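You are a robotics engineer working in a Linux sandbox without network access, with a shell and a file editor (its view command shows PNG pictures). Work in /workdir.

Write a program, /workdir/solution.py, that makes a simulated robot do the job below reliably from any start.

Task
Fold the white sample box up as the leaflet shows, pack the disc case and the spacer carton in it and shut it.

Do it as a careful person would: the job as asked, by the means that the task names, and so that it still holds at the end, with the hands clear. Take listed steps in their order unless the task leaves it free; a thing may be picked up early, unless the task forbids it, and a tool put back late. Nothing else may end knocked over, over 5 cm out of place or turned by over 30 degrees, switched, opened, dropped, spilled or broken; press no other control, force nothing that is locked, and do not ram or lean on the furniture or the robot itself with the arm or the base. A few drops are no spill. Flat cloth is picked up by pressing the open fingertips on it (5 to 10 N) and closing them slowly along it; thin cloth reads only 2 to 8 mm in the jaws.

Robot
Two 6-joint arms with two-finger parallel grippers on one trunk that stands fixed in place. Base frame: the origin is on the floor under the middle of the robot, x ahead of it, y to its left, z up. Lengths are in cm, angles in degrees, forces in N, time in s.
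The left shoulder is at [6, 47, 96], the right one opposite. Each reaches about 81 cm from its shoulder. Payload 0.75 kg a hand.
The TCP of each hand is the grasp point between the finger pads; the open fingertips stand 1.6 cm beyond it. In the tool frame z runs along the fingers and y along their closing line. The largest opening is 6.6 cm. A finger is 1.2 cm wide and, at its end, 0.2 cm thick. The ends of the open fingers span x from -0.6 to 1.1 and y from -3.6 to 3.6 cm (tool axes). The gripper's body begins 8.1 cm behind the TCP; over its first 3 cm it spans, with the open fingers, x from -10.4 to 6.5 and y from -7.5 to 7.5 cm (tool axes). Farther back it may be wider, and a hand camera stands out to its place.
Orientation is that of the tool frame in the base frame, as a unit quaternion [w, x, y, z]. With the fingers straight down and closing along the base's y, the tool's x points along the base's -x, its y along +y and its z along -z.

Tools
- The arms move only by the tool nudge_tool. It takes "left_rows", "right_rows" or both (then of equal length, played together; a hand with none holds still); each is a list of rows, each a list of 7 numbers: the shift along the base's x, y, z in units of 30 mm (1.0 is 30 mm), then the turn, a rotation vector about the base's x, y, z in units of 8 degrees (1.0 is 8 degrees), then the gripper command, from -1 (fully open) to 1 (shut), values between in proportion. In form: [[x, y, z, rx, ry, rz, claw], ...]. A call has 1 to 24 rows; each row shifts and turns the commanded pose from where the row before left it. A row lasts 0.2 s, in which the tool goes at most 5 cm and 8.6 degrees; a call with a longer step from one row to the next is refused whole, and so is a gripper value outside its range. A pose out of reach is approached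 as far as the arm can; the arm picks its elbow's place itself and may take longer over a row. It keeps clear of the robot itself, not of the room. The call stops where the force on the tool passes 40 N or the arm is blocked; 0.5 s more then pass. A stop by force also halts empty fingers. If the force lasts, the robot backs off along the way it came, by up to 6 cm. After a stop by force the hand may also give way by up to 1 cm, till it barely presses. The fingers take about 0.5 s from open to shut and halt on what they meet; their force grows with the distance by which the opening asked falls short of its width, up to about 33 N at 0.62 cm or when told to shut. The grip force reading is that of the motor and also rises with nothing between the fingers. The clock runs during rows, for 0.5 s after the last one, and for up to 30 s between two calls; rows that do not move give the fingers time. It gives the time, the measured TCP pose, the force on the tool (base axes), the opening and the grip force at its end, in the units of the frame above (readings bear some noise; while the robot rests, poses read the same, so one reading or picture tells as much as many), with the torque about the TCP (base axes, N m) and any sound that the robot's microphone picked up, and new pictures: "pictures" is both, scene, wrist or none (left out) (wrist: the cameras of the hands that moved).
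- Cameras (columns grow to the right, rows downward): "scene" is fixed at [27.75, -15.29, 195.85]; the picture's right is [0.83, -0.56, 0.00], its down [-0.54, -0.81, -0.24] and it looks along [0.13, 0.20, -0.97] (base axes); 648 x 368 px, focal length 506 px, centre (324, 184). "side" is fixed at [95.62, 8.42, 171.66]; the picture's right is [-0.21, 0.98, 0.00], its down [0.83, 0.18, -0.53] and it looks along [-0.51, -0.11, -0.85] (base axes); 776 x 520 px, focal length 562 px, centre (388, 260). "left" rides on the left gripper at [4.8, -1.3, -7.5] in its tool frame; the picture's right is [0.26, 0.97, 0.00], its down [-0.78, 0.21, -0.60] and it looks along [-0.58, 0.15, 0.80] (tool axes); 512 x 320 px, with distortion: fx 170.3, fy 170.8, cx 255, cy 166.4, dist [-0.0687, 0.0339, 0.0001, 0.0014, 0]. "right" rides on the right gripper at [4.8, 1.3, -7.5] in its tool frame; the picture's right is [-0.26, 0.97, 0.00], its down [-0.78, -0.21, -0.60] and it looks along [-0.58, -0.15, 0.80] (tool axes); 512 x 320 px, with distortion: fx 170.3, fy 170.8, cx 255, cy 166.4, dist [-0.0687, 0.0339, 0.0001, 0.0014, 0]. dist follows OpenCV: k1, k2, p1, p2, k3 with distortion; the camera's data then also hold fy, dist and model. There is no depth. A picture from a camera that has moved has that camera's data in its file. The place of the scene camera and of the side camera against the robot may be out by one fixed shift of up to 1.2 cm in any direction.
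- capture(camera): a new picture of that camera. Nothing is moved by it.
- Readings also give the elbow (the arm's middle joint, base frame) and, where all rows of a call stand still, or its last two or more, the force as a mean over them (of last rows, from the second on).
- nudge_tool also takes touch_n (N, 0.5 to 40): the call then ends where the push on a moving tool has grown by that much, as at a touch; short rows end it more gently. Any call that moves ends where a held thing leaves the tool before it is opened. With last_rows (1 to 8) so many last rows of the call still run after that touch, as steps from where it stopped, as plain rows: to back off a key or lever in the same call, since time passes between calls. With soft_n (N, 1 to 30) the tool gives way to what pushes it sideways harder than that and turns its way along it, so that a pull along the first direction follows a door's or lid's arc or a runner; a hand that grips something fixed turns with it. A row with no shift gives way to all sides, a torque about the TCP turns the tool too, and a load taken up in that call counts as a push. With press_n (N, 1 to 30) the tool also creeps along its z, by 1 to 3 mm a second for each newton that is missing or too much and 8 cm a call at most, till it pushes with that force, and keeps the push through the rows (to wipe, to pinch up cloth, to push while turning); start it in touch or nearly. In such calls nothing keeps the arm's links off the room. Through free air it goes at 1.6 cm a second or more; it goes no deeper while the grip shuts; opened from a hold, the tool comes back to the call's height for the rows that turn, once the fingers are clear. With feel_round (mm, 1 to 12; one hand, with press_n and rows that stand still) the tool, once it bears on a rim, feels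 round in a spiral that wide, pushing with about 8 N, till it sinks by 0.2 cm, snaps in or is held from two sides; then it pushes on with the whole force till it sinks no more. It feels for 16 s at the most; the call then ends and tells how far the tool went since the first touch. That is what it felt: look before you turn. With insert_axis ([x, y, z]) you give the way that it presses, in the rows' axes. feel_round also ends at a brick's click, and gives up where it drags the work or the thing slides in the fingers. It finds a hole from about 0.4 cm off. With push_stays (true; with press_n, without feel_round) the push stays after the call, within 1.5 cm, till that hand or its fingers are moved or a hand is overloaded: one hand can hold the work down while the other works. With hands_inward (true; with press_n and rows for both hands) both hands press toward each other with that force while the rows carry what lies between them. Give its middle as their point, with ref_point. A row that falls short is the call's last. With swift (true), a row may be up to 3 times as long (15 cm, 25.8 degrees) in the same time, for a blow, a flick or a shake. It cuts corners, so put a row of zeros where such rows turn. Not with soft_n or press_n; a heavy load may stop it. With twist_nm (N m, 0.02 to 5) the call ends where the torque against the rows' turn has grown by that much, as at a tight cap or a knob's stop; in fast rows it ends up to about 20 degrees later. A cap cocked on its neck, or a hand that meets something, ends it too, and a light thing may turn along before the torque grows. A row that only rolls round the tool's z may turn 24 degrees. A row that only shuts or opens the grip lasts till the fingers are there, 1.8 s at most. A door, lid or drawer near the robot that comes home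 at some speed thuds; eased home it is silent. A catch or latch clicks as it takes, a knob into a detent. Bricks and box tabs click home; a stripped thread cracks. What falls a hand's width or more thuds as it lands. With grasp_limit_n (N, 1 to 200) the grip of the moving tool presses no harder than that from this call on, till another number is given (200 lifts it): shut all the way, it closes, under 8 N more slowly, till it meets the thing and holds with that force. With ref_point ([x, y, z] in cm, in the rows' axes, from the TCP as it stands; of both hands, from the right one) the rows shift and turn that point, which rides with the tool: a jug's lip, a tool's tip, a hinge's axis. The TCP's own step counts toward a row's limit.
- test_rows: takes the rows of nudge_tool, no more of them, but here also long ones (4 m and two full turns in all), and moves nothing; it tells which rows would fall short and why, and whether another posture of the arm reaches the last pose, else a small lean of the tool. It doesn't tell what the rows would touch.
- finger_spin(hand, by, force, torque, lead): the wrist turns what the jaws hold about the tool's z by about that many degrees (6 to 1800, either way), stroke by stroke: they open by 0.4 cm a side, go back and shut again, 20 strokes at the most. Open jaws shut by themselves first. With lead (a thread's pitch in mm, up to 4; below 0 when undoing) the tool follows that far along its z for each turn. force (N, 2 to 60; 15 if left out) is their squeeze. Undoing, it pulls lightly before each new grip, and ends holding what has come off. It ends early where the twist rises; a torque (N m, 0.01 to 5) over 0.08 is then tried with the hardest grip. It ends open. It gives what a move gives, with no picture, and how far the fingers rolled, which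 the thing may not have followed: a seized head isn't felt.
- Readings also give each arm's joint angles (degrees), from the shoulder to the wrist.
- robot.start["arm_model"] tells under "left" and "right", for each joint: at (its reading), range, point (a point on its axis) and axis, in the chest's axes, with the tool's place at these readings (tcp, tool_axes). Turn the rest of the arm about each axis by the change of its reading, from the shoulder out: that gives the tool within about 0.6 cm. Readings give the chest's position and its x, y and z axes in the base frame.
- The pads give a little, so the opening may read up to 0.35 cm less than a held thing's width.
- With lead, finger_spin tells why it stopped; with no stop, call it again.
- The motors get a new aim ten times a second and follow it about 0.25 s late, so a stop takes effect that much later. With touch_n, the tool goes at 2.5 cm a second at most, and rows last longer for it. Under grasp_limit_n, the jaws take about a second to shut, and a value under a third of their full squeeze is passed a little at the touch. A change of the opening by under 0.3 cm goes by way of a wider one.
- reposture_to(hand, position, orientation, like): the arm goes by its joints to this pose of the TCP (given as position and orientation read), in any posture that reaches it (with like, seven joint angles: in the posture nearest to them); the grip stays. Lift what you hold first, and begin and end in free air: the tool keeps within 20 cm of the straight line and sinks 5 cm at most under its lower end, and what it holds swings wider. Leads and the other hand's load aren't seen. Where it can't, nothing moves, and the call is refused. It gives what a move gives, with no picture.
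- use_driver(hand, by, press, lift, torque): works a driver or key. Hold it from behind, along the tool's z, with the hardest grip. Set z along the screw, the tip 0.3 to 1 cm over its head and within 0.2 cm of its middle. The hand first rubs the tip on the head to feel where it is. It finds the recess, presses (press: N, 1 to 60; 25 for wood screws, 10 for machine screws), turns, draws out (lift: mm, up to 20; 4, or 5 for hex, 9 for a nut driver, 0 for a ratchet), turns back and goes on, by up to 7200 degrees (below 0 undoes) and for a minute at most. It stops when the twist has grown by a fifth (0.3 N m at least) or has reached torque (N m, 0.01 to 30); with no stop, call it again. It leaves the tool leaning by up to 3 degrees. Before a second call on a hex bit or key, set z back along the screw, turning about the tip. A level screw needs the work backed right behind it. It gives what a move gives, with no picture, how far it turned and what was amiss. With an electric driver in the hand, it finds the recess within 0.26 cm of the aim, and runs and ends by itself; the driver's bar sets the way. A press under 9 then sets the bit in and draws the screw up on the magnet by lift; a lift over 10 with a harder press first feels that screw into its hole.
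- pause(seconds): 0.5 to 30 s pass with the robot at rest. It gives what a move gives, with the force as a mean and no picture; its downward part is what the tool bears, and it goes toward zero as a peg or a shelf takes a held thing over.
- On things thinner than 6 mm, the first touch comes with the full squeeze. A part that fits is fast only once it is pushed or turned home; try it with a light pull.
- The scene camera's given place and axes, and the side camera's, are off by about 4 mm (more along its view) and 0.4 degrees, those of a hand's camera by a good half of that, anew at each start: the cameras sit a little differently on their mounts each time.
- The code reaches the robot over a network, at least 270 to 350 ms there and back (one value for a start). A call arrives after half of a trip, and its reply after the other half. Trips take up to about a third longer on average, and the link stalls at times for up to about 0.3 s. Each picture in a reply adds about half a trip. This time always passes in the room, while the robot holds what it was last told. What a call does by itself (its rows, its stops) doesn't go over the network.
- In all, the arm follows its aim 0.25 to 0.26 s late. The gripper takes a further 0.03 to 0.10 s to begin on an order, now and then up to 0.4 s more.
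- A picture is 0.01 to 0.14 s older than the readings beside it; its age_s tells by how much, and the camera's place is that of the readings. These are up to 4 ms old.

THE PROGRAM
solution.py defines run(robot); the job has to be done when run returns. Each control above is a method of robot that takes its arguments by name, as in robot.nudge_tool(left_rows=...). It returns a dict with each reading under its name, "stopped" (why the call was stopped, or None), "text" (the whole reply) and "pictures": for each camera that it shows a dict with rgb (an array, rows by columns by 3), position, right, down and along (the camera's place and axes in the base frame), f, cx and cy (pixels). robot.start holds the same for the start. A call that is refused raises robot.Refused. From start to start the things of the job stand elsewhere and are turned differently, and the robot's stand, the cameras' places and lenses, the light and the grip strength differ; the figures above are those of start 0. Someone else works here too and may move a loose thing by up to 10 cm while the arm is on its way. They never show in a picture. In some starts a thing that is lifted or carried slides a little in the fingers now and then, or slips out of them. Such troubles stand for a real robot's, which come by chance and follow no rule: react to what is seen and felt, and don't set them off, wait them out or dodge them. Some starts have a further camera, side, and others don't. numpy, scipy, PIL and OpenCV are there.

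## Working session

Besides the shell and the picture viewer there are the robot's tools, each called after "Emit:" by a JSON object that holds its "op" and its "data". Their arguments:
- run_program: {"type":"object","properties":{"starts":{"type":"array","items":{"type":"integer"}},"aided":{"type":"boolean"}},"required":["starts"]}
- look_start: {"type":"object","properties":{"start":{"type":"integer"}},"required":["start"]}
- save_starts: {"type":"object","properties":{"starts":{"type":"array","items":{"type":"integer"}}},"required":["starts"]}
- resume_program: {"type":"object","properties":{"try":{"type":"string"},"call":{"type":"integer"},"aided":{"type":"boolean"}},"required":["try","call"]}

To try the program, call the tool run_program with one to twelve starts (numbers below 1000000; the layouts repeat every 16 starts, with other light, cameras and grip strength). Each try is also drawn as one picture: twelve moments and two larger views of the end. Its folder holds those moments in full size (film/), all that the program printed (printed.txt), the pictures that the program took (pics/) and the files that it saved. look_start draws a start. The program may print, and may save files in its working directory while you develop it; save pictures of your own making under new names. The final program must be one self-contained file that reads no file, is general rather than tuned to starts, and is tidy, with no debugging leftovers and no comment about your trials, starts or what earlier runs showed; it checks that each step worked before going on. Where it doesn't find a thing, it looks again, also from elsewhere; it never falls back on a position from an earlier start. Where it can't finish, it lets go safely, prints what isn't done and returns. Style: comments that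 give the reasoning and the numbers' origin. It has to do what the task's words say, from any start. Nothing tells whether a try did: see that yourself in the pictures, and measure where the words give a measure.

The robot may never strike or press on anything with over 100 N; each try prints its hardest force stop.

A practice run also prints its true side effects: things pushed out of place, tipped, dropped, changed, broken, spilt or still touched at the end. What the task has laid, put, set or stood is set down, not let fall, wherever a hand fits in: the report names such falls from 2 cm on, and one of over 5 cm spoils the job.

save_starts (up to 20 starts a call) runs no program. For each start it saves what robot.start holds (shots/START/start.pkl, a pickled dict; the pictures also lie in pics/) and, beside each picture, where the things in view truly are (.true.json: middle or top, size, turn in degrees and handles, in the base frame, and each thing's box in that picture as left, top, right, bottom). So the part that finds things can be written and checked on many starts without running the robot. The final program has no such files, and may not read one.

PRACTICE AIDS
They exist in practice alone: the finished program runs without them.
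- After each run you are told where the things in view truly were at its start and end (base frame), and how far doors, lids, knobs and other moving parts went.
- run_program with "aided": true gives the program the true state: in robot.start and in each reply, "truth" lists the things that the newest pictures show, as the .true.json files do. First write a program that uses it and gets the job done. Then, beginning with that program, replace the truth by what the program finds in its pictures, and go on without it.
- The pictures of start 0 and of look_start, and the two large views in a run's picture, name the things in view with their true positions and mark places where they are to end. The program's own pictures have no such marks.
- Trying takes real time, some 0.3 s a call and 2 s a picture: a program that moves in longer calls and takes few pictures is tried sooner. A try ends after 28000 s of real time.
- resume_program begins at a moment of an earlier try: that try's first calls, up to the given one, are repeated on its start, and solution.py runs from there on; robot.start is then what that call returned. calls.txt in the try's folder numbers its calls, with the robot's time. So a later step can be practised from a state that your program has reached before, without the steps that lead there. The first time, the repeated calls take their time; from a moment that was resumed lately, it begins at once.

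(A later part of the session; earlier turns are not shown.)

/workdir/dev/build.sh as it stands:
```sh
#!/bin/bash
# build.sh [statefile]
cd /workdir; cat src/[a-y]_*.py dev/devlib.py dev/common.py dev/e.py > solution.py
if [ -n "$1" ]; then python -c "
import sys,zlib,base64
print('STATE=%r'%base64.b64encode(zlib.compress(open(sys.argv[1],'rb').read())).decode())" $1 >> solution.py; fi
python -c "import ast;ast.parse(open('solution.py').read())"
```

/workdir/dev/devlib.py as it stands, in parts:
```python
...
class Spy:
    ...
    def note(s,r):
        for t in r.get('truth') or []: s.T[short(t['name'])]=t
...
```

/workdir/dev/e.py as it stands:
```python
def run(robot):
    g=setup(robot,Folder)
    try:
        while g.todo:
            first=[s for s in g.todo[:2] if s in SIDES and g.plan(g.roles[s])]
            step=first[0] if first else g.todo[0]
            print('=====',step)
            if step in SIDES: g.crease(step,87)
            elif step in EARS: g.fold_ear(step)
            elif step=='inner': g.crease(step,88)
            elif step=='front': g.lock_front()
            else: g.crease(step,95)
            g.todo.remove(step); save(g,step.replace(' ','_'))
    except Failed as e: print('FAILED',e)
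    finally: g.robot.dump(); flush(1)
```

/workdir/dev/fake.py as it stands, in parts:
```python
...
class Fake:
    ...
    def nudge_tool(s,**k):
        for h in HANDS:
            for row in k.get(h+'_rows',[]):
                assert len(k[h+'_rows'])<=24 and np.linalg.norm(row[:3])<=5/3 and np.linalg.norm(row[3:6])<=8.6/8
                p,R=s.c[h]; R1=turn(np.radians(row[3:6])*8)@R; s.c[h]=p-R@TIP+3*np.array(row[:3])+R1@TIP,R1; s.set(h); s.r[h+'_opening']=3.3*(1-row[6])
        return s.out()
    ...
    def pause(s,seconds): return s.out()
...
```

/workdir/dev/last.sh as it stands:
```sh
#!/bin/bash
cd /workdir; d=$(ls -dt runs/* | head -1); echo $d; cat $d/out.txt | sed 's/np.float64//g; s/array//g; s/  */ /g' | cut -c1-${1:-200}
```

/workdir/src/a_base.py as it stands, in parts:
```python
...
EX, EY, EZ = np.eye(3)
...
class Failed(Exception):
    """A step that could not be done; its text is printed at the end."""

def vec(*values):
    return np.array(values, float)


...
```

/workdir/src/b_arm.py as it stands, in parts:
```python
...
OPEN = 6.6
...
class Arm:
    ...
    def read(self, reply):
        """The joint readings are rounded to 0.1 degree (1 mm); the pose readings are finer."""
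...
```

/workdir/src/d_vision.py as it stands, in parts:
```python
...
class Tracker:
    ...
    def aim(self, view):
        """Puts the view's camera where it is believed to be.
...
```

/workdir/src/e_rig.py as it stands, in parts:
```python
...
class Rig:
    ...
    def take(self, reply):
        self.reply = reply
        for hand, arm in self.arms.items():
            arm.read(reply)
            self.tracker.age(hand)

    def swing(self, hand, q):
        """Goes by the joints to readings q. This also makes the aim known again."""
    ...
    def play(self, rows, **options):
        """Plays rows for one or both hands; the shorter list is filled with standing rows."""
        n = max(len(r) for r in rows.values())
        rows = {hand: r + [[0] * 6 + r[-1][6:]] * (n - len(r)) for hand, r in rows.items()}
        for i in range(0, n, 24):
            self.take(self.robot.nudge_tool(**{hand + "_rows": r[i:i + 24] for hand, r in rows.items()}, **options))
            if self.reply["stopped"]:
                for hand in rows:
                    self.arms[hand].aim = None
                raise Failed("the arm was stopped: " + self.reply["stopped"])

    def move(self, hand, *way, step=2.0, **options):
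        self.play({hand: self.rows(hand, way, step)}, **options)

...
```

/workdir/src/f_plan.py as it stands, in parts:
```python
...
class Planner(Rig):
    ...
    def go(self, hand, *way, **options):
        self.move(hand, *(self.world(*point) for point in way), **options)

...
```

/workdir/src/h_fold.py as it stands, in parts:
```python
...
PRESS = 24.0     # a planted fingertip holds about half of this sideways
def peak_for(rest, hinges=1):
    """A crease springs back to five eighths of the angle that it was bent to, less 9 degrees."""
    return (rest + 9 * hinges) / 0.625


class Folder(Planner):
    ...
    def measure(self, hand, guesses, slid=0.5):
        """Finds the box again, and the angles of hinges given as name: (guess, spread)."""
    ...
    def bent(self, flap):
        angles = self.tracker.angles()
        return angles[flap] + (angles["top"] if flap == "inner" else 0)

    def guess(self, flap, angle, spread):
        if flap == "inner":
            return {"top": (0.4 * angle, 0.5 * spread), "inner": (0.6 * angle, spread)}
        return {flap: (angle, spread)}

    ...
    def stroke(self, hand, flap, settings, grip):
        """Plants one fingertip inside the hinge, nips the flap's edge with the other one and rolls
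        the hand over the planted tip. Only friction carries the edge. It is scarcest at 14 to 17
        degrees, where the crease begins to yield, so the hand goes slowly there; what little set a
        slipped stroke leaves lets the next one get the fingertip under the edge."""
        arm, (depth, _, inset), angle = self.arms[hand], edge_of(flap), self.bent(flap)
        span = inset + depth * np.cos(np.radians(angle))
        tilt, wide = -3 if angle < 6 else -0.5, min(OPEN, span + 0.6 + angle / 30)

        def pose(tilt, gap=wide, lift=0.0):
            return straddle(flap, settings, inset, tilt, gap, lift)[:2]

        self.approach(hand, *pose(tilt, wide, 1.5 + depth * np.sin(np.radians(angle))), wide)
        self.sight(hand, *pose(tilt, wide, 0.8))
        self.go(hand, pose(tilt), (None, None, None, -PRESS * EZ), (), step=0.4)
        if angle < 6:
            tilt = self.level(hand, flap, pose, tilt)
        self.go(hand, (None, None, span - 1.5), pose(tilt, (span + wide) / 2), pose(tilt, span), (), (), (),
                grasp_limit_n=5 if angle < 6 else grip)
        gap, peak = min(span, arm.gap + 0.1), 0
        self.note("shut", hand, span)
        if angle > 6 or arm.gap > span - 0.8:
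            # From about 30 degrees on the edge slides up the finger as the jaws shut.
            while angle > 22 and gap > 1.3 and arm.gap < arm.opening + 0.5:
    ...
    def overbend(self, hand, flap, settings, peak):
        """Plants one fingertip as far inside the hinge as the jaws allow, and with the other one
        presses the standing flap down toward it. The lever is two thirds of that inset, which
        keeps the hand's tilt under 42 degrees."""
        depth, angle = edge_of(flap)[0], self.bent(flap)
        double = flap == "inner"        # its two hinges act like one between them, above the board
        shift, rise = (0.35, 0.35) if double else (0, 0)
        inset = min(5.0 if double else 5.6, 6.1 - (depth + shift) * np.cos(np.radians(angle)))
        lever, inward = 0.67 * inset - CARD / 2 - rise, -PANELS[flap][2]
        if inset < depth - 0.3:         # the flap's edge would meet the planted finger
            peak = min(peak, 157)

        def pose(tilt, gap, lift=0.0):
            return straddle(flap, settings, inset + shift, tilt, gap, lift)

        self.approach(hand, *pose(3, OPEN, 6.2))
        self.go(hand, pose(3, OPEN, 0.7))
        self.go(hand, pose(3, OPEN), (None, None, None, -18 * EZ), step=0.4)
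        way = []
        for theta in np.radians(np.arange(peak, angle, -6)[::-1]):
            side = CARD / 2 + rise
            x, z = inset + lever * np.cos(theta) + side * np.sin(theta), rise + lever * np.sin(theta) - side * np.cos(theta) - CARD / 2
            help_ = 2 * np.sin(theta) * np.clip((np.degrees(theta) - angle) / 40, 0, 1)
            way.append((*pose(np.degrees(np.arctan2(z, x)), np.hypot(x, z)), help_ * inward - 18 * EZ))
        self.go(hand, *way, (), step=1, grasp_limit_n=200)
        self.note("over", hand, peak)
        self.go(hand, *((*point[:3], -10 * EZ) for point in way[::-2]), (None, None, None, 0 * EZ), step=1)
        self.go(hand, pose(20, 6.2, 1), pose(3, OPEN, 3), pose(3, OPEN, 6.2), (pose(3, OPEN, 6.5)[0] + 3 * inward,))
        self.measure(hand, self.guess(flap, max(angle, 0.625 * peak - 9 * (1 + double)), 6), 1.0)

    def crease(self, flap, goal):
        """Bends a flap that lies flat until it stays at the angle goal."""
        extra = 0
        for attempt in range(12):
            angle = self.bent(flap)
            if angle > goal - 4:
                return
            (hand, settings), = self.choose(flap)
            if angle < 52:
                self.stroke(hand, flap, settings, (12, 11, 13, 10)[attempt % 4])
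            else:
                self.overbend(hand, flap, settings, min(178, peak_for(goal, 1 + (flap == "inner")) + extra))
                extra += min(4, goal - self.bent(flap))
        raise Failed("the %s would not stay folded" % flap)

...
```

```bash
cd /workdir; python - <<'E'
s=open('src/h_fold.py').read()
s=s.replace("        self.go(hand, pose(tilt), (None, None, None, -PRESS * EZ), (), step=0.4)\n","        self.go(hand, pose(tilt), (None, None, None, -np.interp(angle, (6, 25), (PRESS, 14)) * EZ), (), step=0.4)\n")
s=s.replace("        tilt, wide = -3 if angle < 6 else -0.5, min(OPEN, span + 0.6 + angle / 30)\n","        tilt, wide = -3 if angle < 6 else -0.5, min(OPEN, span + 0.6 + angle / 30)\n        grip = np.interp(angle, (6, 25), (grip, 7))\n")
s=s.replace('''        self.note("over", hand, peak)
''','''        self.note("over", hand, peak)
        self.take(self.robot.pause(seconds=8))
        self.note("held", hand, peak)
''')
open('src/h_fold.py','w').write(s)
E
dev/build.sh runs/041_start5/state_241.pkl
```

```text
(no output)
```

Emit:
{"op": "resume_program", "data": {"try": "runs/041_start5", "call": 241, "aided": true}}

```text
start 5: the program ran to its end; ended at 954 s after 192 calls; force stops 0; side effects: flatbox inner is still touched; picture: runs/042_start5/film.png
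truly, at the start (base frame, cm): white sample box middle [38.2, -2.6, 74.1], turned -1.0 degrees; disc case middle [33.4, -30.8, 75.1], turned -81.0 degrees; white sample box inside top [38.2, -2.4, 74.3], turned -1.0 degrees; spacer carton middle [51.9, -30.3, 75.1], turned -156.0 degrees; white sample box inner wall middle [38.0, -20.0, 74.1], turned to -0.0 degrees (shut 90.0, open 0.0); white sample box wall top middle [38.0, -17.2, 74.1], turned to -0.0 degrees (shut 90.0, open 0.0); white sample box left back ear middle [26.6, 9.2, 74.1], turned to 0.0 degrees (shut 90.0, open 0.0); white sample box left side middle [26.5, -2.4, 74.1], turned to 0.0 degrees (shut 90.0, open 0.0); white sample box front wall middle [38.1, -14.3, 74.1], turned to -0.0 degrees (shut 90.0, open 0.0); white sample box back wall middle [38.3, 9.2, 74.1], turned to -0.0 degrees (shut 90.0, open 0.0); white sample box right front ear middle [49.8, -14.4, 74.1], turned to -0.0 degrees (shut 90.0, open 0.0); white sample box left lid wing middle [27.7, 20.8, 74.1], turned to 0.0 degrees (shut 90.0, open 0.0); white sample box left front ear middle [26.4, -14.2, 74.1], turned to -0.0 degrees (shut 90.0, open 0.0); white sample box lid middle [38.4, 20.4, 74.1], turned to 0.0 degrees (shut 90.0, open 0.0); white sample box right back ear middle [50.0, 9.0, 74.1], turned to 0.0 degrees (shut 90.0, open 0.0); white sample box right side middle [49.9, -2.7, 74.1], turned to 0.0 degrees (shut 90.0, open 0.0)
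truly, at the end (base frame, cm): white sample box middle [40.8, 14.3, 74.2], turned -19.0 degrees; disc case middle [33.4, -30.8, 75.1], turned -81.0 degrees; white sample box inside top [40.8, 14.4, 74.4], turned -19.0 degrees; spacer carton middle [51.9, -30.3, 75.1], turned -156.0 degrees; white sample box inner wall middle [35.3, -1.3, 76.1], turned to 48.5 degrees (shut 90.0, open 0.0); white sample box wall top middle [36.0, 0.5, 74.2], turned to 2.6 degrees (shut 90.0, open 0.0); white sample box front wall middle [36.9, 3.2, 74.1], turned to 0.4 degrees (shut 90.0, open 0.0); white sample box left front ear middle [30.9, 7.8, 77.5], turned to 79.9 degrees (shut 90.0, open 0.0); white sample box right front ear middle [44.4, 3.2, 77.4], turned to 81.6 degrees (shut 90.0, open 0.0); white sample box left side middle [31.4, 17.5, 76.7], turned to 72.4 degrees (shut 90.0, open 0.0); white sample box right side middle [50.1, 11.0, 76.7], turned to 73.2 degrees (shut 90.0, open 0.0); white sample box left back ear middle [36.7, 24.5, 77.6], turned to 99.2 degrees (shut 90.0, open 0.0); white sample box right back ear middle [50.7, 20.7, 77.6], turned to 79.3 degrees (shut 90.0, open 0.0); white sample box back wall middle [44.7, 25.3, 74.2], turned to -2.3 degrees (shut 90.0, open 0.0); leaflet middle [67.7, -2.9, 87.3], turned -91.0 degrees; white sample box lid middle [48.3, 35.9, 74.2], turned to 1.8 degrees (shut 90.0, open 0.0)
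truly, parts that move: white sample box inner wall turns from 90 (shut) to 0 (open) degrees: -0 at the start, -0 to 60.5 on the way, 48.5 at the end; white sample box wall top turns from 90 (shut) to 0 (open) degrees: -0 at the start, -0.1 to 11.3 on the way, 2.6 at the end; white sample box left back ear turns from 90 (shut) to 0 (open) degrees: 0 at the start, -17.4 to 172 on the way, 99.2 at the end; white sample box left side turns from 90 (shut) to 0 (open) degrees: 0 at the start, 0 to 143.9 on the way, 72.4 at the end; white sample box front wall turns from 90 (shut) to 0 (open) degrees: -0 at the start, -0 to 3.4 on the way, 0.4 at the end; white sample box back wall turns from 90 (shut) to 0 (open) degrees: -0 at the start, -16.9 to 0.3 on the way, -2.3 at the end; white sample box right front ear turns from 90 (shut) to 0 (open) degrees: -0 at the start, -23 to 144.4 on the way, 81.6 at the end; white sample box left lid wing turns from 90 (shut) to 0 (open) degrees: 0 at the start, 0 to 0.3 on the way, 0.3 at the end
FAILED the arm was stopped: stopped in row 4 (left hand): the held thing left the tool; the commanded pose is now the measured one
```

```bash
cd /workdir; dev/last.sh 190 | grep -v ' tilt \| shut \| gap [0-9.]* gap' | sed 's/RFE=-7 RBE=-7 RS=84//' | head -100
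```

```text
runs/042_start5
===== left side
#241 chose ('left', ((7.0), 0, 1))
#259 measured left side guess 66 seen 62.4+-0.6 true 62.6; fit 1.04 146 box off [-0.27 0.53] 0.7
#259 chose ('left', ((7.0), 0, 1))
 #265 over 153.6 gap 2.14 g6 F [-4. 1. 21.] miss [-0.11 -0.03 0.23] LBE=-9 LS=141 RFE=-7 LFE=-9 RBE=-7 RS=84
 #266 held 153.6 gap 2.12 g6 F [-4. -0. 18.] miss [-0.07 -0. 0.14] LBE=-17 LS=144 RFE=-7 LFE=-17 RBE=-7 RS=84
#270 measured left side guess 87 seen 85.0+-0.6 true 85.3; fit 0.98 169 box off [-0.31 0.55] 0.6
STATE left_side call 270
===== left back ear
#270 chose ('left', (([-0., -0., 1.]), ([-0.87, 0.5 , 0. ]))) ('right', (([ 0. , -11.5 , 0.45]), ([-0. , -0.31, 0.95]), ([ 1., -0., 0.])))
 #287 push 3.0 gap 0.00 g26 F [-6. 24. 8.] miss [ 1.85 5. -0.02] top=1 LBE=38 LS=113 front=3 back=-17 RFE=-7 LFE=-5 lid=13 RBE=-7 RS=84
 #288 push 3.0 gap 0.00 g26 F [-4. 25. 8.] miss [ 1.85 4.96 -0. ] top=1 LBE=38 LS=113 front=3 back=-17 RFE=-7 LFE=-5 lid=13 RBE=-7 RS=84
 #289 push 3.0 gap 0.00 g26 F [-2. 24. 7.] miss [1.85 4.94 0.02] top=1 LBE=38 LS=112 front=3 back=-17 RFE=-7 LFE=-5 lid=13 RBE=-7 RS=84
#291 measured left back ear guess 84 seen 91.7+-0.8 true 18.8; left side guess 85 seen 85.5+-0.7 true 85.3; fit 0.85 110 box off [-0.55 1.17] 1.8
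 #297 push 3.0 gap 0.00 g26 F [ 1. -1. 0.] miss [ 0.39 -0.35 0.25] top=1 LBE=172 LS=45 back=-2 RFE=-7 LFE=-3 lid=2 RBE=-7 RS=84
 #298 push 3.0 gap 0.00 g26 F [0. 1. 1.] miss [ 0.05 -0.11 0.17] top=1 LBE=172 LS=40 back=-2 RFE=-7 LFE=-3 lid=1 RBE=-7 RS=84
 #299 push 3.0 gap 0.00 g26 F [ 3. -1. 0.] miss [ 0.06 -0.11 0.17] top=1 LBE=172 LS=40 back=-2 RFE=-7 LFE=-3 lid=1 RBE=-7 RS=84
#301 measured left back ear guess 84 seen 90.8+-0.8 true 99.8; left side guess 85 seen 86.5+-1.0 true 63.8; fit 0.96 128 box off [-0.48 1.02] 1.1
STATE left_back_ear call 302
===== right back ear
 #309 drawn 4.0 gap 0.18 g33 F [ 2. 2. -1.] miss [ 0.07 -0.07 -0.06] top=1 LBE=100 LS=64 back=-3 RFE=-7 LFE=-3 lid=1 RBE=-7 RS=81
#312 measured right side guess 83 seen 80.6+-0.5 true 81.3; fit 0.95 167 box off [-0.28 0.53] 0.7
#312 chose ('left', (([-0.26, 0. , 0.97]), ([-0.84, -0.5 , -0.22]))) ('right', (([ -3.5 , -11.5 , 0.45]), ([ 0.15, -0.27, 0.95]), ([0.87, 0.5 , 0. ])))
 #324 push 3.0 gap 0.00 g23 F [ 1. -0. -0.] miss [-0.46 -1.28 0.1 ] top=1 LBE=100 LS=71 back=-2 RFE=-7 LFE=-3 lid=1 RBE=146 RS=79
 #325 push 1.4 gap 0.00 g22 F [ 2. -2. -1.] miss [-0.06 -0.36 0.13] top=1 LBE=100 LS=71 back=-2 RFE=-7 LFE=-3 lid=1 RBE=142 RS=78
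 #326 push 2.3 gap 0.00 g23 F [ 2. -0. -1.] miss [-0.06 -0.13 0.1 ] top=1 LBE=100 LS=71 back=-2 RFE=-7 LFE=-3 lid=1 RBE=141 RS=78
#328 measured right back ear guess 84 seen 75.3+-1.3 true 79.8; right side guess 81 seen 76.7+-0.5 true 77.7; fit 1.05 117 box off [-0.46 0.59] 1.2
STATE right_back_ear call 329
===== left front ear
#329 chose ('right', (([ 0.33, -0.33, 0.88]), ([0.06, 0.94, 0.33]))) ('left', (([3.5, 5. , 0.3]), ([-0., -0., 1.]), ([-1., 0., 0.])))
 #343 push 1.0 gap 0.00 g22 F [ 1. -1. -0.] miss [ 0.05 -0.04 -0.02] top=1 LBE=100 LS=66 RFE=-7 LFE=145 RBE=80 RS=78
 #344 push 1.5 gap 0.00 g22 F [ 1. -1. -1.] miss [ 0.04 -0.03 -0. ] top=1 LBE=100 LS=66 RFE=-7 LFE=145 RBE=80 RS=78
 #345 push 1.9 gap 0.00 g22 F [-0. -1. 1.] miss [ 0.05 -0.01 0.01] top=1 LBE=100 LS=66 RFE=-7 LFE=145 RBE=80 RS=78
#347 measured left front ear guess 84 seen 85.9+-1.4 true 82.4; left side guess 71 seen 66.4+-0.4 true 66.1; fit 0.95 148 box off [-0.46 0.53] 0.8
STATE left_front_ear call 348
===== right front ear
#348 chose ('right', (([-0. , -0.47, 0.88]), ([-0. , -0.88, -0.47]))) ('left', (([-3.5, 5. , 0.3]), ([-0., -0., 1.]), ([-1., 0., 0.])))
 #361 push 2.0 gap 0.00 g22 F [ 0. 1. -0.] miss [-0.09 0.02 0.2 ] top=1 LBE=100 LS=66 RFE=144 LFE=82 RBE=80 RS=73
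 #362 push 1.7 gap 0.00 g21 F [-0. -0. -0.] miss [-0.08 0.04 0.22] top=1 LBE=100 LS=66 RFE=144 LFE=82 RBE=80 RS=73
 #363 push 1.9 gap 0.00 g22 F [-0. 1. -1.] miss [-0.08 0.04 0.22] top=1 LBE=100 LS=66 RFE=144 LFE=82 RBE=80 RS=73
#365 measured right front ear guess 84 seen 82.6+-1.0 true 82.0; right side guess 77 seen 73.5+-0.4 true 73.2; fit 0.94 204 box off [-0.41 0.46] 0.9
STATE right_front_ear call 366
===== inner
#368 chose ('left', (-2.2, 0, -1))
#387 measured top guess 7 seen 3.5+-3.3 true 0.3; inner guess 10 seen 7.1+-3.9 true 11.4; fit 0.87 119 box off [-0.02 0.3 ] 0.6
#387 chose ('left', (-2.2, 0, -1))
#403 measured top guess 10 seen 6.2+-3.3 true 0.5; inner guess 14 seen 12.6+-3.8 true 18.9; fit 0.91 117 box off [-0.24 0.43] 0.9
#403 chose ('left', (-2.2, 0, -1))
#421 measured top guess 11 seen 8.6+-3.3 true 0.5; inner guess 17 seen 17.4+-3.7 true 26.0; fit 0.85 111 box off [-0.35 0.37] 0.4
#421 chose ('left', (-2.2, 0, -1))
 #433 stopped in row 4 (left hand): the held thing left the tool; the commanded pose is now the measured one
FAILED the arm was stopped: stopped in row 4 (left hand): the held thing left the tool; the commanded pose is now the measured one
```

```bash
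cd /workdir; python - <<'E'
s=open('src/a_base.py').read()
s=s.replace('''def vec(''','''class Stopped(Failed):
    """The robot ended a move by itself."""


def vec(''',1)
open('src/a_base.py','w').write(s)
s=open('src/e_rig.py').read()
s=s.replace('''raise Failed("the arm was stopped: " + self.reply["stopped"])''','''raise Stopped(self.reply["stopped"])''')
s=s.replace('''    def move(self, hand''','''    def withdraw(self, hand, opening=None):
        """Lifts a hand by 7 cm from wherever it is; this needs no knowledge of its aim."""
        arm = self.arms[hand]
        arm.opening = min(OPEN, arm.gap + 1) if opening is None else opening
        claw = float(1 - 2 * arm.opening / OPEN)
        for _ in range(3):
            before = arm.pose()[0][2]
            self.take(self.robot.nudge_tool(**{hand + "_rows": [[0, 0, z, 0, 0, 0, claw] for z in (0.1, 0.1, 0.2, 0.3, 0.5, 0.6, 0.6, 0.6)]}))
            if arm.pose()[0][2] > before + 5:
                break
        self.swing(hand, arm.q)

    def move(self, hand''')
open('src/e_rig.py','w').write(s)
s=open('src/h_fold.py').read()
s=s.replace('''        span = inset + depth * np.cos(np.radians(angle))
''','''        inset += 0.85 * (flap == "inner" and angle > 6)     # now on the front wall, so that both hinges bend
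        span = inset + depth * np.cos(np.radians(angle))
''')
s=s.replace('''            if angle < 52:
                self.stroke(hand, flap, settings, (12, 11, 13, 10)[attempt % 4])
            else:
                self.overbend(hand, flap, settings, min(178, peak_for(goal, 1 + (flap == "inner")) + extra))
                extra += min(4, goal - self.bent(flap))
''','''            try:
                if angle < 50:
                    self.stroke(hand, flap, settings, (12, 11, 13, 10)[attempt % 4])
                else:
                    self.overbend(hand, flap, settings, min(178, peak_for(goal, 1 + (flap == "inner")) + extra))
                    extra += min(4, goal - self.bent(flap))
            except Stopped:
                self.withdraw(hand)
                self.measure(hand, self.guess(flap, angle + 10, 15), 1.5)
''')
open('src/h_fold.py','w').write(s)
E
dev/build.sh runs/042_start5/state_right_front_ear.pkl
```

```text
(no output)
```

Emit:
{"op": "resume_program", "data": {"try": "runs/042_start5", "call": 366, "aided": true}}

```text
start 5: the program ran to its end; ended at 1889 s after 506 calls; force stops 0; side effects: none; picture: runs/043_start5/film.png
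truly, at the start (base frame, cm): white sample box middle [38.2, -2.6, 74.1], turned -1.0 degrees; disc case middle [33.4, -30.8, 75.1], turned -81.0 degrees; white sample box inside top [38.2, -2.4, 74.3], turned -1.0 degrees; spacer carton middle [51.9, -30.3, 75.1], turned -156.0 degrees; white sample box inner wall middle [38.0, -20.0, 74.1], turned to -0.0 degrees (shut 90.0, open 0.0); white sample box wall top middle [38.0, -17.2, 74.1], turned to -0.0 degrees (shut 90.0, open 0.0); white sample box left back ear middle [26.6, 9.2, 74.1], turned to 0.0 degrees (shut 90.0, open 0.0); white sample box left side middle [26.5, -2.4, 74.1], turned to 0.0 degrees (shut 90.0, open 0.0); white sample box front wall middle [38.1, -14.3, 74.1], turned to -0.0 degrees (shut 90.0, open 0.0); white sample box back wall middle [38.3, 9.2, 74.1], turned to -0.0 degrees (shut 90.0, open 0.0); white sample box right front ear middle [49.8, -14.4, 74.1], turned to -0.0 degrees (shut 90.0, open 0.0); white sample box left lid wing middle [27.7, 20.8, 74.1], turned to 0.0 degrees (shut 90.0, open 0.0); white sample box left front ear middle [26.4, -14.2, 74.1], turned to -0.0 degrees (shut 90.0, open 0.0); white sample box lid middle [38.4, 20.4, 74.1], turned to 0.0 degrees (shut 90.0, open 0.0); white sample box right back ear middle [50.0, 9.0, 74.1], turned to 0.0 degrees (shut 90.0, open 0.0); white sample box right side middle [49.9, -2.7, 74.1], turned to 0.0 degrees (shut 90.0, open 0.0)
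truly, at the end (base frame, cm): white sample box middle [41.4, 5.4, 74.2], turned 15.0 degrees; disc case middle [33.4, -30.8, 75.1], turned -81.0 degrees; white sample box inside top [41.3, 5.6, 74.4], turned 15.0 degrees; spacer carton middle [51.9, -30.3, 75.1], turned -156.0 degrees; white sample box right lid wing middle [43.5, 30.1, 76.1], turned to 98.5 degrees (shut 90.0, open 0.0); white sample box lid middle [35.5, 27.6, 74.1], turned to 1.8 degrees (shut 90.0, open 0.0); white sample box right back ear middle [45.6, 16.2, 77.3], turned to 78.1 degrees (shut 90.0, open 0.0); white sample box back wall middle [38.4, 16.8, 74.2], turned to -2.3 degrees (shut 90.0, open 0.0); white sample box lid flap middle [33.3, 35.8, 76.3], turned to 93.1 degrees (shut 90.0, open 0.0); white sample box left lid wing middle [27.3, 25.8, 76.1], turned to 99.9 degrees (shut 90.0, open 0.0); white sample box left back ear middle [32.6, 11.8, 77.3], turned to 97.9 degrees (shut 90.0, open 0.0); white sample box right side middle [50.6, 7.9, 76.8], turned to 80.3 degrees (shut 90.0, open 0.0); white sample box left side middle [32.1, 2.9, 76.8], turned to 80.1 degrees (shut 90.0, open 0.0); white sample box right front ear middle [50.3, -1.8, 77.2], turned to 81.1 degrees (shut 90.0, open 0.0); white sample box inner wall middle [44.2, -5.1, 80.1], turned to 92.5 degrees (shut 90.0, open 0.0); white sample box front wall middle [44.2, -5.0, 76.1], turned to 50.1 degrees (shut 90.0, open 0.0)
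truly, parts that move: white sample box inner wall turns from 90 (shut) to 0 (open) degrees: -0 at the start, -0 to 155 on the way, 92.5 at the end; white sample box wall top turns from 90 (shut) to 0 (open) degrees: -0 at the start, -0.3 to 11.8 on the way, 1.5 at the end; white sample box left back ear turns from 90 (shut) to 0 (open) degrees: 0 at the start, -17.4 to 172 on the way, 97.9 at the end; white sample box left side turns from 90 (shut) to 0 (open) degrees: 0 at the start, 0 to 143.9 on the way, 80.1 at the end; white sample box front wall turns from 90 (shut) to 0 (open) degrees: -0 at the start, -0 to 91.2 on the way, 50.1 at the end; white sample box back wall turns from 90 (shut) to 0 (open) degrees: -0 at the start, -16.9 to 0.3 on the way, -2.3 at the end; white sample box right front ear turns from 90 (shut) to 0 (open) degrees: -0 at the start, -6.7 to 144.4 on the way, 81.1 at the end; white sample box left lid wing turns from 90 (shut) to 0 (open) degrees: 0 at the start, 0 to 167.3 on the way, 99.9 at the end
STATE right_wing call 872
```

```bash
cd /workdir; dev/last.sh 220 | sed 's/LBE=[0-9]* //; s/RBE=[0-9]* //' | head -90
```

```text
runs/043_start5
===== inner
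#368 chose ('left', (-2.2, 0, -1))
 #387 shut 5.3 gap 5.22 g6 F [ 2. -1. 20.] miss [-0.09 -0.02 -0.16] LS=66 back=-1 RFE=82 LFE=82 lid=1 RS=73
 #389 tilt 14.7 gap 5.15 g12 F [ 2. -4. 18.] miss [-0.04 0.07 -0.13] inner=11 top=7 LS=66 back=-1 RFE=82 LFE=82 lid=1 RS=73
 #390 tilt 28.0 gap 5.13 g10 F [ 4. -6. 20.] miss [-0.04 0.27 -0.08] inner=19 top=11 LS=66 back=-2 RFE=82 LFE=82 lid=1 RS=73
 #391 tilt 40.0 gap 3.63 g0 F [ 2. 0. 25.] miss [ 0.08 1.26 -0.52] inner=4 LS=76 back=-2 RFE=82 LFE=91 lid=1 RS=73
#393 measured top guess 3 seen 0.9+-3.3 true 0.7; inner guess 5 seen 2.8+-4.0 true 3.8; fit 0.85 120 box off [0.17 0.22] -0.3
#393 chose ('left', (-2.2, 0, -1))
 #409 shut 5.3 gap 5.27 g5 F [ 2. -2. 20.] miss [-0.09 -0.08 -0.1 ] inner=4 LS=76 back=-2 RFE=82 LFE=82 lid=2 RS=73
 #411 tilt 15.2 gap 5.20 g10 F [ 1. -3. 21.] miss [-0.22 0.2 -0.03] inner=16 top=6 LS=76 back=-2 RFE=82 LFE=82 lid=2 RS=73
 #412 tilt 28.0 gap 5.15 g8 F [ 2. -3. 29.] miss [-0.22 0.42 -0.08] inner=24 top=11 LS=76 back=-2 RFE=82 LFE=89 lid=2 RS=73
 #413 tilt 40.0 gap 5.06 g8 F [ 5. -4. 24.] miss [-0.16 0.48 -0.03] inner=38 top=9 LS=76 back=-2 RFE=82 LFE=101 lid=2 RS=73
#415 measured top guess 8 seen 4.4+-3.3 true -0.2; inner guess 11 seen 9.2+-3.9 true 14.7; fit 0.85 111 box off [-0.18 0.36] 1.0
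#415 chose ('left', (-2.2, 0, -1))
 #425 shut 6.0 gap 5.98 g9 F [ 2. -1. 16.] miss [-0.04 0.12 -0.11] inner=16 LS=76 back=-2 RFE=82 LFE=82 lid=2 RS=73
 #427 tilt 16.5 gap 5.47 g8 F [ 4. -5. 15.] miss [-0.12 0.23 -0.07] inner=30 top=6 LS=76 back=-2 RFE=82 LFE=82 lid=2 RS=73
 #428 tilt 28.0 gap 4.81 g10 F [ 3. -3. 20.] miss [-0.36 0.34 -0.26] inner=38 top=7 LS=76 back=-2 RFE=82 LFE=88 lid=2 RS=73
 #429 tilt 40.0 gap 4.69 g8 F [ 3. -4. 17.] miss [-0.33 0.37 -0.27] inner=50 top=8 LS=76 back=-2 RFE=82 LFE=100 lid=2 RS=73
#431 measured top guess 10 seen 7.2+-3.2 true 0.5; inner guess 15 seen 16.1+-3.7 true 21.8; fit 0.88 108 box off [-0.36 0.27] 1.3
#431 chose ('left', (-2.2, 0, -1))
 #440 shut 5.8 gap 5.68 g6 F [ 2. -2. 16.] miss [-0.09 0.17 -0.05] inner=23 LS=76 back=-2 RFE=82 LFE=82 lid=2 RS=73
 #442 tilt 16.5 gap 4.92 g5 F [ 5. -5. 11.] miss [-0.1 0.17 -0.07] inner=38 top=5 LS=76 back=-2 RFE=82 LFE=82 lid=2 RS=73
 #443 tilt 28.0 gap 4.32 g5 F [ 4. -2. 15.] miss [-0.3 0.33 -0.21] inner=46 top=7 LS=76 back=-2 RFE=81 LFE=87 lid=2 RS=73
 #444 tilt 40.0 gap 4.51 g0 F [-1. -0. 19.] miss [-0.44 0.44 -0.24] inner=23 LS=76 back=-2 RFE=81 LFE=98 lid=2 RS=73
#446 measured top guess 9 seen 6.7+-3.2 true -0.2; inner guess 13 seen 17.3+-3.7 true 23.0; fit 0.90 118 box off [-0.52 0.26] 0.8
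#446 chose ('left', (-2.2, 0, -1))
 #456 shut 5.8 gap 5.45 g5 F [ 0. 0. 12.] miss [-0.15 0.06 -0.07] inner=24 LS=76 back=-2 RFE=81 LFE=82 lid=2 RS=73
 #458 tilt 16.5 gap 4.76 g5 F [ 4. -4. 14.] miss [-0.21 0.07 -0.03] inner=39 top=5 LS=76 back=-2 RFE=81 LFE=82 lid=2 RS=73
 #459 tilt 28.0 gap 4.39 g6 F [ 1. -1. 15.] miss [-0.25 0.22 -0.11] inner=48 top=7 LS=76 back=-2 RFE=81 LFE=89 lid=2 RS=73
 #460 tilt 40.0 gap 4.49 g8 F [ 1. 0. 17.] miss [-0.17 0.22 -0.13] inner=58 top=6 LS=76 back=-2 RFE=81 LFE=101 lid=2 RS=73
#462 measured top guess 12 seen 8.9+-3.2 true 0.2; inner guess 18 seen 18.9+-3.6 true 27.2; fit 0.88 119 box off [-0.52 0.26] 0.8
#462 chose ('left', (-2.2, 0, -1))
 #471 shut 5.6 gap 4.60 g6 F [ 2. -1. 16.] miss [-0.06 0.16 -0.02] inner=33 top=2 LS=75 back=-2 RFE=81 LFE=82 lid=2 RS=73
 #472 gap 3.4 gap 4.07 g4 F [ 2. -4. 13.] miss [-0.46 -0.51 -0. ] inner=36 top=3 LS=75 back=-2 RFE=81 LFE=82 lid=2 RS=73
 #474 tilt 16.5 gap 3.43 g2 F [ 2. -2. 14.] miss [-0.25 0.03 0. ] inner=54 top=7 LS=75 back=-2 RFE=81 LFE=82 lid=2 RS=73
#476 measured top guess 11 seen 9.7+-3.2 true 1.2; inner guess 16 seen 21.1+-3.5 true 28.0; fit 0.84 108 box off [-0.64 0.21] 1.1
#476 chose ('left', (-2.2, 0, -1))
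 #483 shut 5.6 gap 4.14 g4 F [-2. 2. 11.] miss [-0.26 0.2 -0.05] inner=33 top=2 LS=75 back=-2 RFE=81 LFE=82 lid=2 RS=73
 #484 gap 2.9 gap 3.20 g5 F [ 1. -3. 16.] miss [-0.45 -0.53 -0.02] inner=44 top=2 LS=75 back=-2 RFE=81 LFE=82 lid=2 RS=73
 #485 gap 1.7 gap 2.46 g4 F [-1. 1. 13.] miss [-0.5 -0.46 0. ] inner=54 top=4 LS=75 back=-2 RFE=81 LFE=82 lid=2 RS=73
 #487 tilt 16.5 gap 1.75 g2 F [-3. 3. 15.] miss [-0.3 0.39 0.02] inner=74 top=8 LS=75 back=-2 RFE=81 LFE=82 lid=2 RS=73
 #488 stopped in row 7 (left hand): the held thing left the tool; the commanded pose is now the measured one
#492 measured top guess 16 seen 5.8+-5.1 true 1.2; inner guess 24 seen 29.7+-5.5 true 36.2; fit 0.86 156 box off [-0.49 0.63] 1.1
#492 chose ('left', (0, 0, -1))
 #502 shut 5.2 gap 3.75 g3 F [-2. 4. 12.] miss [-0.06 0.76 -0.08] inner=51 top=5 LS=75 back=-2 RFE=81 LFE=82 lid=2 RS=73
 #503 gap 2.5 gap 2.65 g1 F [ 2. -1. 8.] miss [-0.18 0.06 -0.04] inner=63 top=8 LS=75 back=-2 RFE=81 LFE=82 lid=2 RS=73
 #504 gap 1.3 gap 1.59 g6 F [ 2. -1. 15.] miss [-0.2 0.01 -0.06] inner=73 top=10 LS=75 back=-2 RFE=81 LFE=82 lid=2 RS=73
 #505 gap 1.2 gap 1.52 g6 F [ 1. -1. 10.] miss [-0.23 -0.04 -0.04] inner=73 top=10 LS=75 back=-2 RFE=81 LFE=82 lid=2 RS=73
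 #507 tilt 16.5 gap 1.45 g0 F [ 2. -3. 11.] miss [-0.15 -0.03 0.05] inner=86 top=10 LS=75 back=-2 RFE=81 LFE=82 lid=2 RS=73
 #508 tilt 28.0 gap 1.15 g0 F [ 3. -2. 13.] miss [-0.05 0.18 0.04] inner=99 top=11 LS=75 back=-2 RFE=81 LFE=82 lid=2 RS=73
 #509 tilt 40.0 gap 1.08 g0 F [ 5. -3. 15.] miss [0.09 0.24 0.07] inner=111 top=11 LS=75 back=-2 RFE=81 LFE=82 lid=2 RS=73
#513 measured top guess 25 seen 22.3+-3.3 true 1.4; inner guess 37 seen 37.7+-3.6 true 58.8; fit 0.90 106 box off [-0.5 0.59] 0.8
#513 chose ('left', (0, 0, -1))
 #521 over 157.0 gap 2.37 g0 F [ 2. -3. 18.] miss [-0.14 0.19 0.05] inner=137 top=9 LS=75 back=-2 RFE=81 LFE=82 lid=2 RS=73
 #522 held 157.0 gap 2.35 g0 F [ 2. -3. 19.] miss [-0.14 0.2 0.05] inner=138 top=9 LS=75 back=-2 RFE=81 LFE=82 lid=2 RS=73
#526 measured top guess 32 seen 31.6+-2.6 true 1.5; inner guess 48 seen 51.9+-2.7 true 81.5; fit 0.98 125 box off [-0.51 0.6 ] 0.7
#526 chose ('left', (0, 0, -1))
 #533 over 173.6 gap 2.44 g0 F [ 1. -2. 19.] miss [-0.31 0.24 -0.06] inner=155 top=8 LS=75 back=-2 RFE=81 LFE=82 lid=2 RS=73
 #534 held 173.6 gap 2.42 g0 F [ 1. -1. 18.] miss [-0.31 0.28 -0.04] inner=155 top=8 LS=75 back=-2 RFE=81 LFE=82 lid=2 RS=73
#538 measured top guess 36 seen 36.4+-2.6 true 1.5; inner guess 54 seen 57.9+-2.7 true 92.8; fit 0.95 115 box off [-0.56 0.63] 0.4
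STATE inner call 538
===== front
 #544 drawn 4.0 gap 0.18 g33 F [ 0. -0. -1.] miss [0.01 0.1 0.19] inner=93 top=2 LS=74 back=-2 RFE=81 LFE=82 lid=2 RS=73
#547 measured left side guess 76 seen 72.3+-1.0 true 74.6; fit 0.83 177 box off [-0.36 0.7 ] 1.2
#547 chose ('right', (0, -10, 1)) ('left', (([2. , 4. , 0.45]), ([0. , 0.31, 0.95]), ([-1., 0., 0.])))
 #566 ramp 0.0 gap 6.60 g0 F [-2. -6. 5.] miss [ 0.63 -0.78 0.07] inner=93 top=1 LS=75 RFE=81 LFE=82 RS=73
 #567 lift 40.0 gap 6.60 g1 F [-1. -8. -2.] miss [ 1.07 -2.07 -0.92] inner=93 top=1 LS=75 front=18 RFE=81 LFE=82 RS=73
 #568 push 6.0 gap 6.60 g1 F [ -1. -10. 1.] miss [ 1.56 -2.26 -0.73] inner=93 top=1 LS=75 front=27 RFE=81 LFE=82 RS=73
 #569 push 6.0 gap 6.60 g1 F [ -4. -14. 6.] miss [ 1.92 -2.47 -0.3 ] inner=93 top=1 LS=75 front=38 RFE=81 LFE=82 RS=73
 #570 push 6.0 gap 6.60 g0 F [ -4. -14. 12.] miss [ 2.06 -2.02 0.69] inner=93 top=1 LS=75 front=54 RFE=81 LFE=82 RS=73
 #571 push 6.0 gap 6.55 g0 F [ 9. -3. 9.] miss [ 1.75 -0.37 1.76] inner=87 top=1 LS=75 front=80 RFE=91 LFE=88 RS=74
 #572 push 6.0 gap 6.55 g0 F [ 5. -3. 8.] miss [ 1.73 -0.74 1.6 ] inner=87 top=1 LS=75 front=75 RFE=84 LFE=85 RS=74
 #574 push 8.0 gap 4.32 g0 F [ 2. -4. 6.] miss [ 1.19 -0.79 1.43] inner=86 top=1 LS=74 front=76 RFE=85 LFE=85 RS=74
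 #575 push 8.0 gap 4.16 g0 F [ 4. -2. 11.] miss [ 1.21 -0.38 1.76] inner=85 LS=74 front=80 RFE=89 LFE=87 RS=74
 #576 push 8.0 gap 3.98 g0 F [ 2. -4. 12.] miss [ 1.21 -0.29 2. ] inner=84 LS=75 front=80 RFE=88 LFE=86 RS=74
 #577 push 8.0 gap 3.77 g2 F [4. 1. 9.] miss [1.04 0.16 2.28] inner=87 LS=75 front=85 RFE=95 LFE=94 RS=75
 #578 push 8.0 gap 3.29 g2 F [ 5. 3. 11.] miss [0.83 0.68 2.52] inner=89 top=1 LS=77 front=89 RFE=103 LFE=101 RS=77
 #579 push 8.0 gap 2.76 g3 F [-1. -0. 15.] miss [0.77 0.61 3.07] inner=92 top=1 LS=78 front=88 RFE=101 LFE=100 RS=78
 #580 push 8.0 gap 2.14 g4 F [-1. -2. 20.] miss [0.76 0.65 3.44] inner=93 top=1 LS=78 front=88 RFE=100 LFE=99 RS=78
 #581 push 8.0 gap 1.45 g2 F [-4. -4. 21.] miss [0.75 0.72 3.62] inner=94 top=1 LS=79 front=89 RFE=89 LFE=100 RS=79
 #582 push 8.0 gap 0.99 g3 F [ 0. 1. 23.] miss [0.76 0.9 3.65] inner=94 top=1 LS=80 front=91 RFE=91 LFE=102 RS=79
 #583 squeezed 0.0 gap 0.53 g20 F [-1. -1. 23.] miss [0.82 0.78 3.65] inner=94 top=4 LS=82 front=91 RFE=94 LFE=103 RS=80
#585 measured front guess 90 seen 90.0+-5.0 true 52.4; top guess 90 seen 90.0+-5.0 true 1.5; inner guess 90 seen 90.0+-5.0 true 93.5; fit 0.00 11 box off [-0.95 -0.11] -1.7
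STATE front call 586
===== tuck
#587 chose ('left', ((0.0), 0, 1))
 #601 shut 5.5 gap 5.43 g3 F [ 1. -1. 17.] miss [-0.24 -0.02 -0.12] inner=94 top=2 LS=81 front=52 back=-1 RFE=82 LFE=82 lid=1 RS=80
 #603 tilt 15.2 gap 5.27 g10 F [ 0. 3. 24.] miss [-0.31 0.02 -0.2 ] inner=94 top=2 LS=81 front=52 back=-1 RFE=82 LFE=82 lid=1 RS=80 tuck=22
 #604 tilt 28.0 gap 4.21 g0 F [ 5. 1. 17.] miss [-0.38 -0.33 -0.36] inner=94 top=2 LS=81 front=52 back=-1 RFE=82 LFE=82 lid=1 RS=80 tuck=12
```

```bash
cd /workdir; dev/last.sh 130 | sed -n '/===== tuck/,$p' | grep 'measured\|=====\|stopped\|drawn' | cut -c1-110
```

```text
===== tuck
#606 measured tuck guess 2 seen 13.3+-1.7 true 12.1; fit 1.18 80 box off [-0.81 0.78] 1.1
#619 measured tuck guess 29 seen 28.9+-1.8 true 29.0; fit 1.09 74 box off [-0.62 0.74] 1.2
#636 measured tuck guess 66 seen 59.2+-0.8 true 60.2; fit 1.08 54 box off [-0.45 0.66] 1.4
#648 measured tuck guess 89 seen 92.7+-0.7 true 93.5; fit 0.95 104 box off [-0.47 0.62] 1.5
===== left wing
#662 measured left wing guess 0 seen 0.2+-2.3 true 0.4; fit 0.82 203 box off [-0.38 0.71] 1.5
#674 measured left wing guess 0 seen -1.1+-2.9 true 0.5; fit 0.76 170 box off [-0.39 0.71] 1.5
#688 measured left wing guess 2 seen 4.4+-3.2 true 5.4; fit 0.73 167 box off [-0.38 0.79] 1.4
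#704 measured left wing guess 24 seen 24.2+-1.7 true 24.7; fit 0.76 161 box off [-0.39 0.82] 1.8
#718 measured left wing guess 36 seen 35.9+-1.3 true 36.4; fit 0.69 140 box off [-0.36 0.85] 1.7
#736 measured left wing guess 66 seen 61.8+-0.7 true 62.7; fit 0.69 144 box off [-0.47 0.65] 1.2
#749 measured left wing guess 95 seen 86.4+-0.5 true 86.9; fit 0.83 253 box off [-0.49 0.64] 1.2
#760 measured left wing guess 98 seen 99.4+-0.6 true 100.4; fit 0.86 280 box off [-0.46 0.69] 1.1
===== right wing
#776 measured right wing guess 1 seen 4.4+-2.6 true 4.5; fit 0.87 137 box off [-0.51 0.74] 0.4
#794 measured right wing guess 24 seen 18.2+-1.8 true 20.8; fit 0.89 128 box off [-0.44 0.67] 0.7
#807 measured right wing guess 18 seen 18.9+-2.4 true 24.8; fit 0.83 100 box off [-0.38 0.67] 1.0
#824 measured right wing guess 36 seen 31.9+-1.3 true 35.0; fit 0.83 98 box off [-0.29 0.8 ] 1.0
 #835 stopped in row 4 (left hand): the held thing left the tool; the commanded pose is now the measured one
#839 measured right wing guess 45 seen 37.1+-1.2 true 37.7; fit 1.01 80 box off [-0.41 0.57] 1.5
#859 measured right wing guess 66 seen 61.3+-0.9 true 62.3; fit 0.90 87 box off [-0.44 0.59] 0.7
#872 measured right wing guess 95 seen 97.9+-0.8 true 98.5; fit 0.85 155 box off [-0.46 0.52] 0.8
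```

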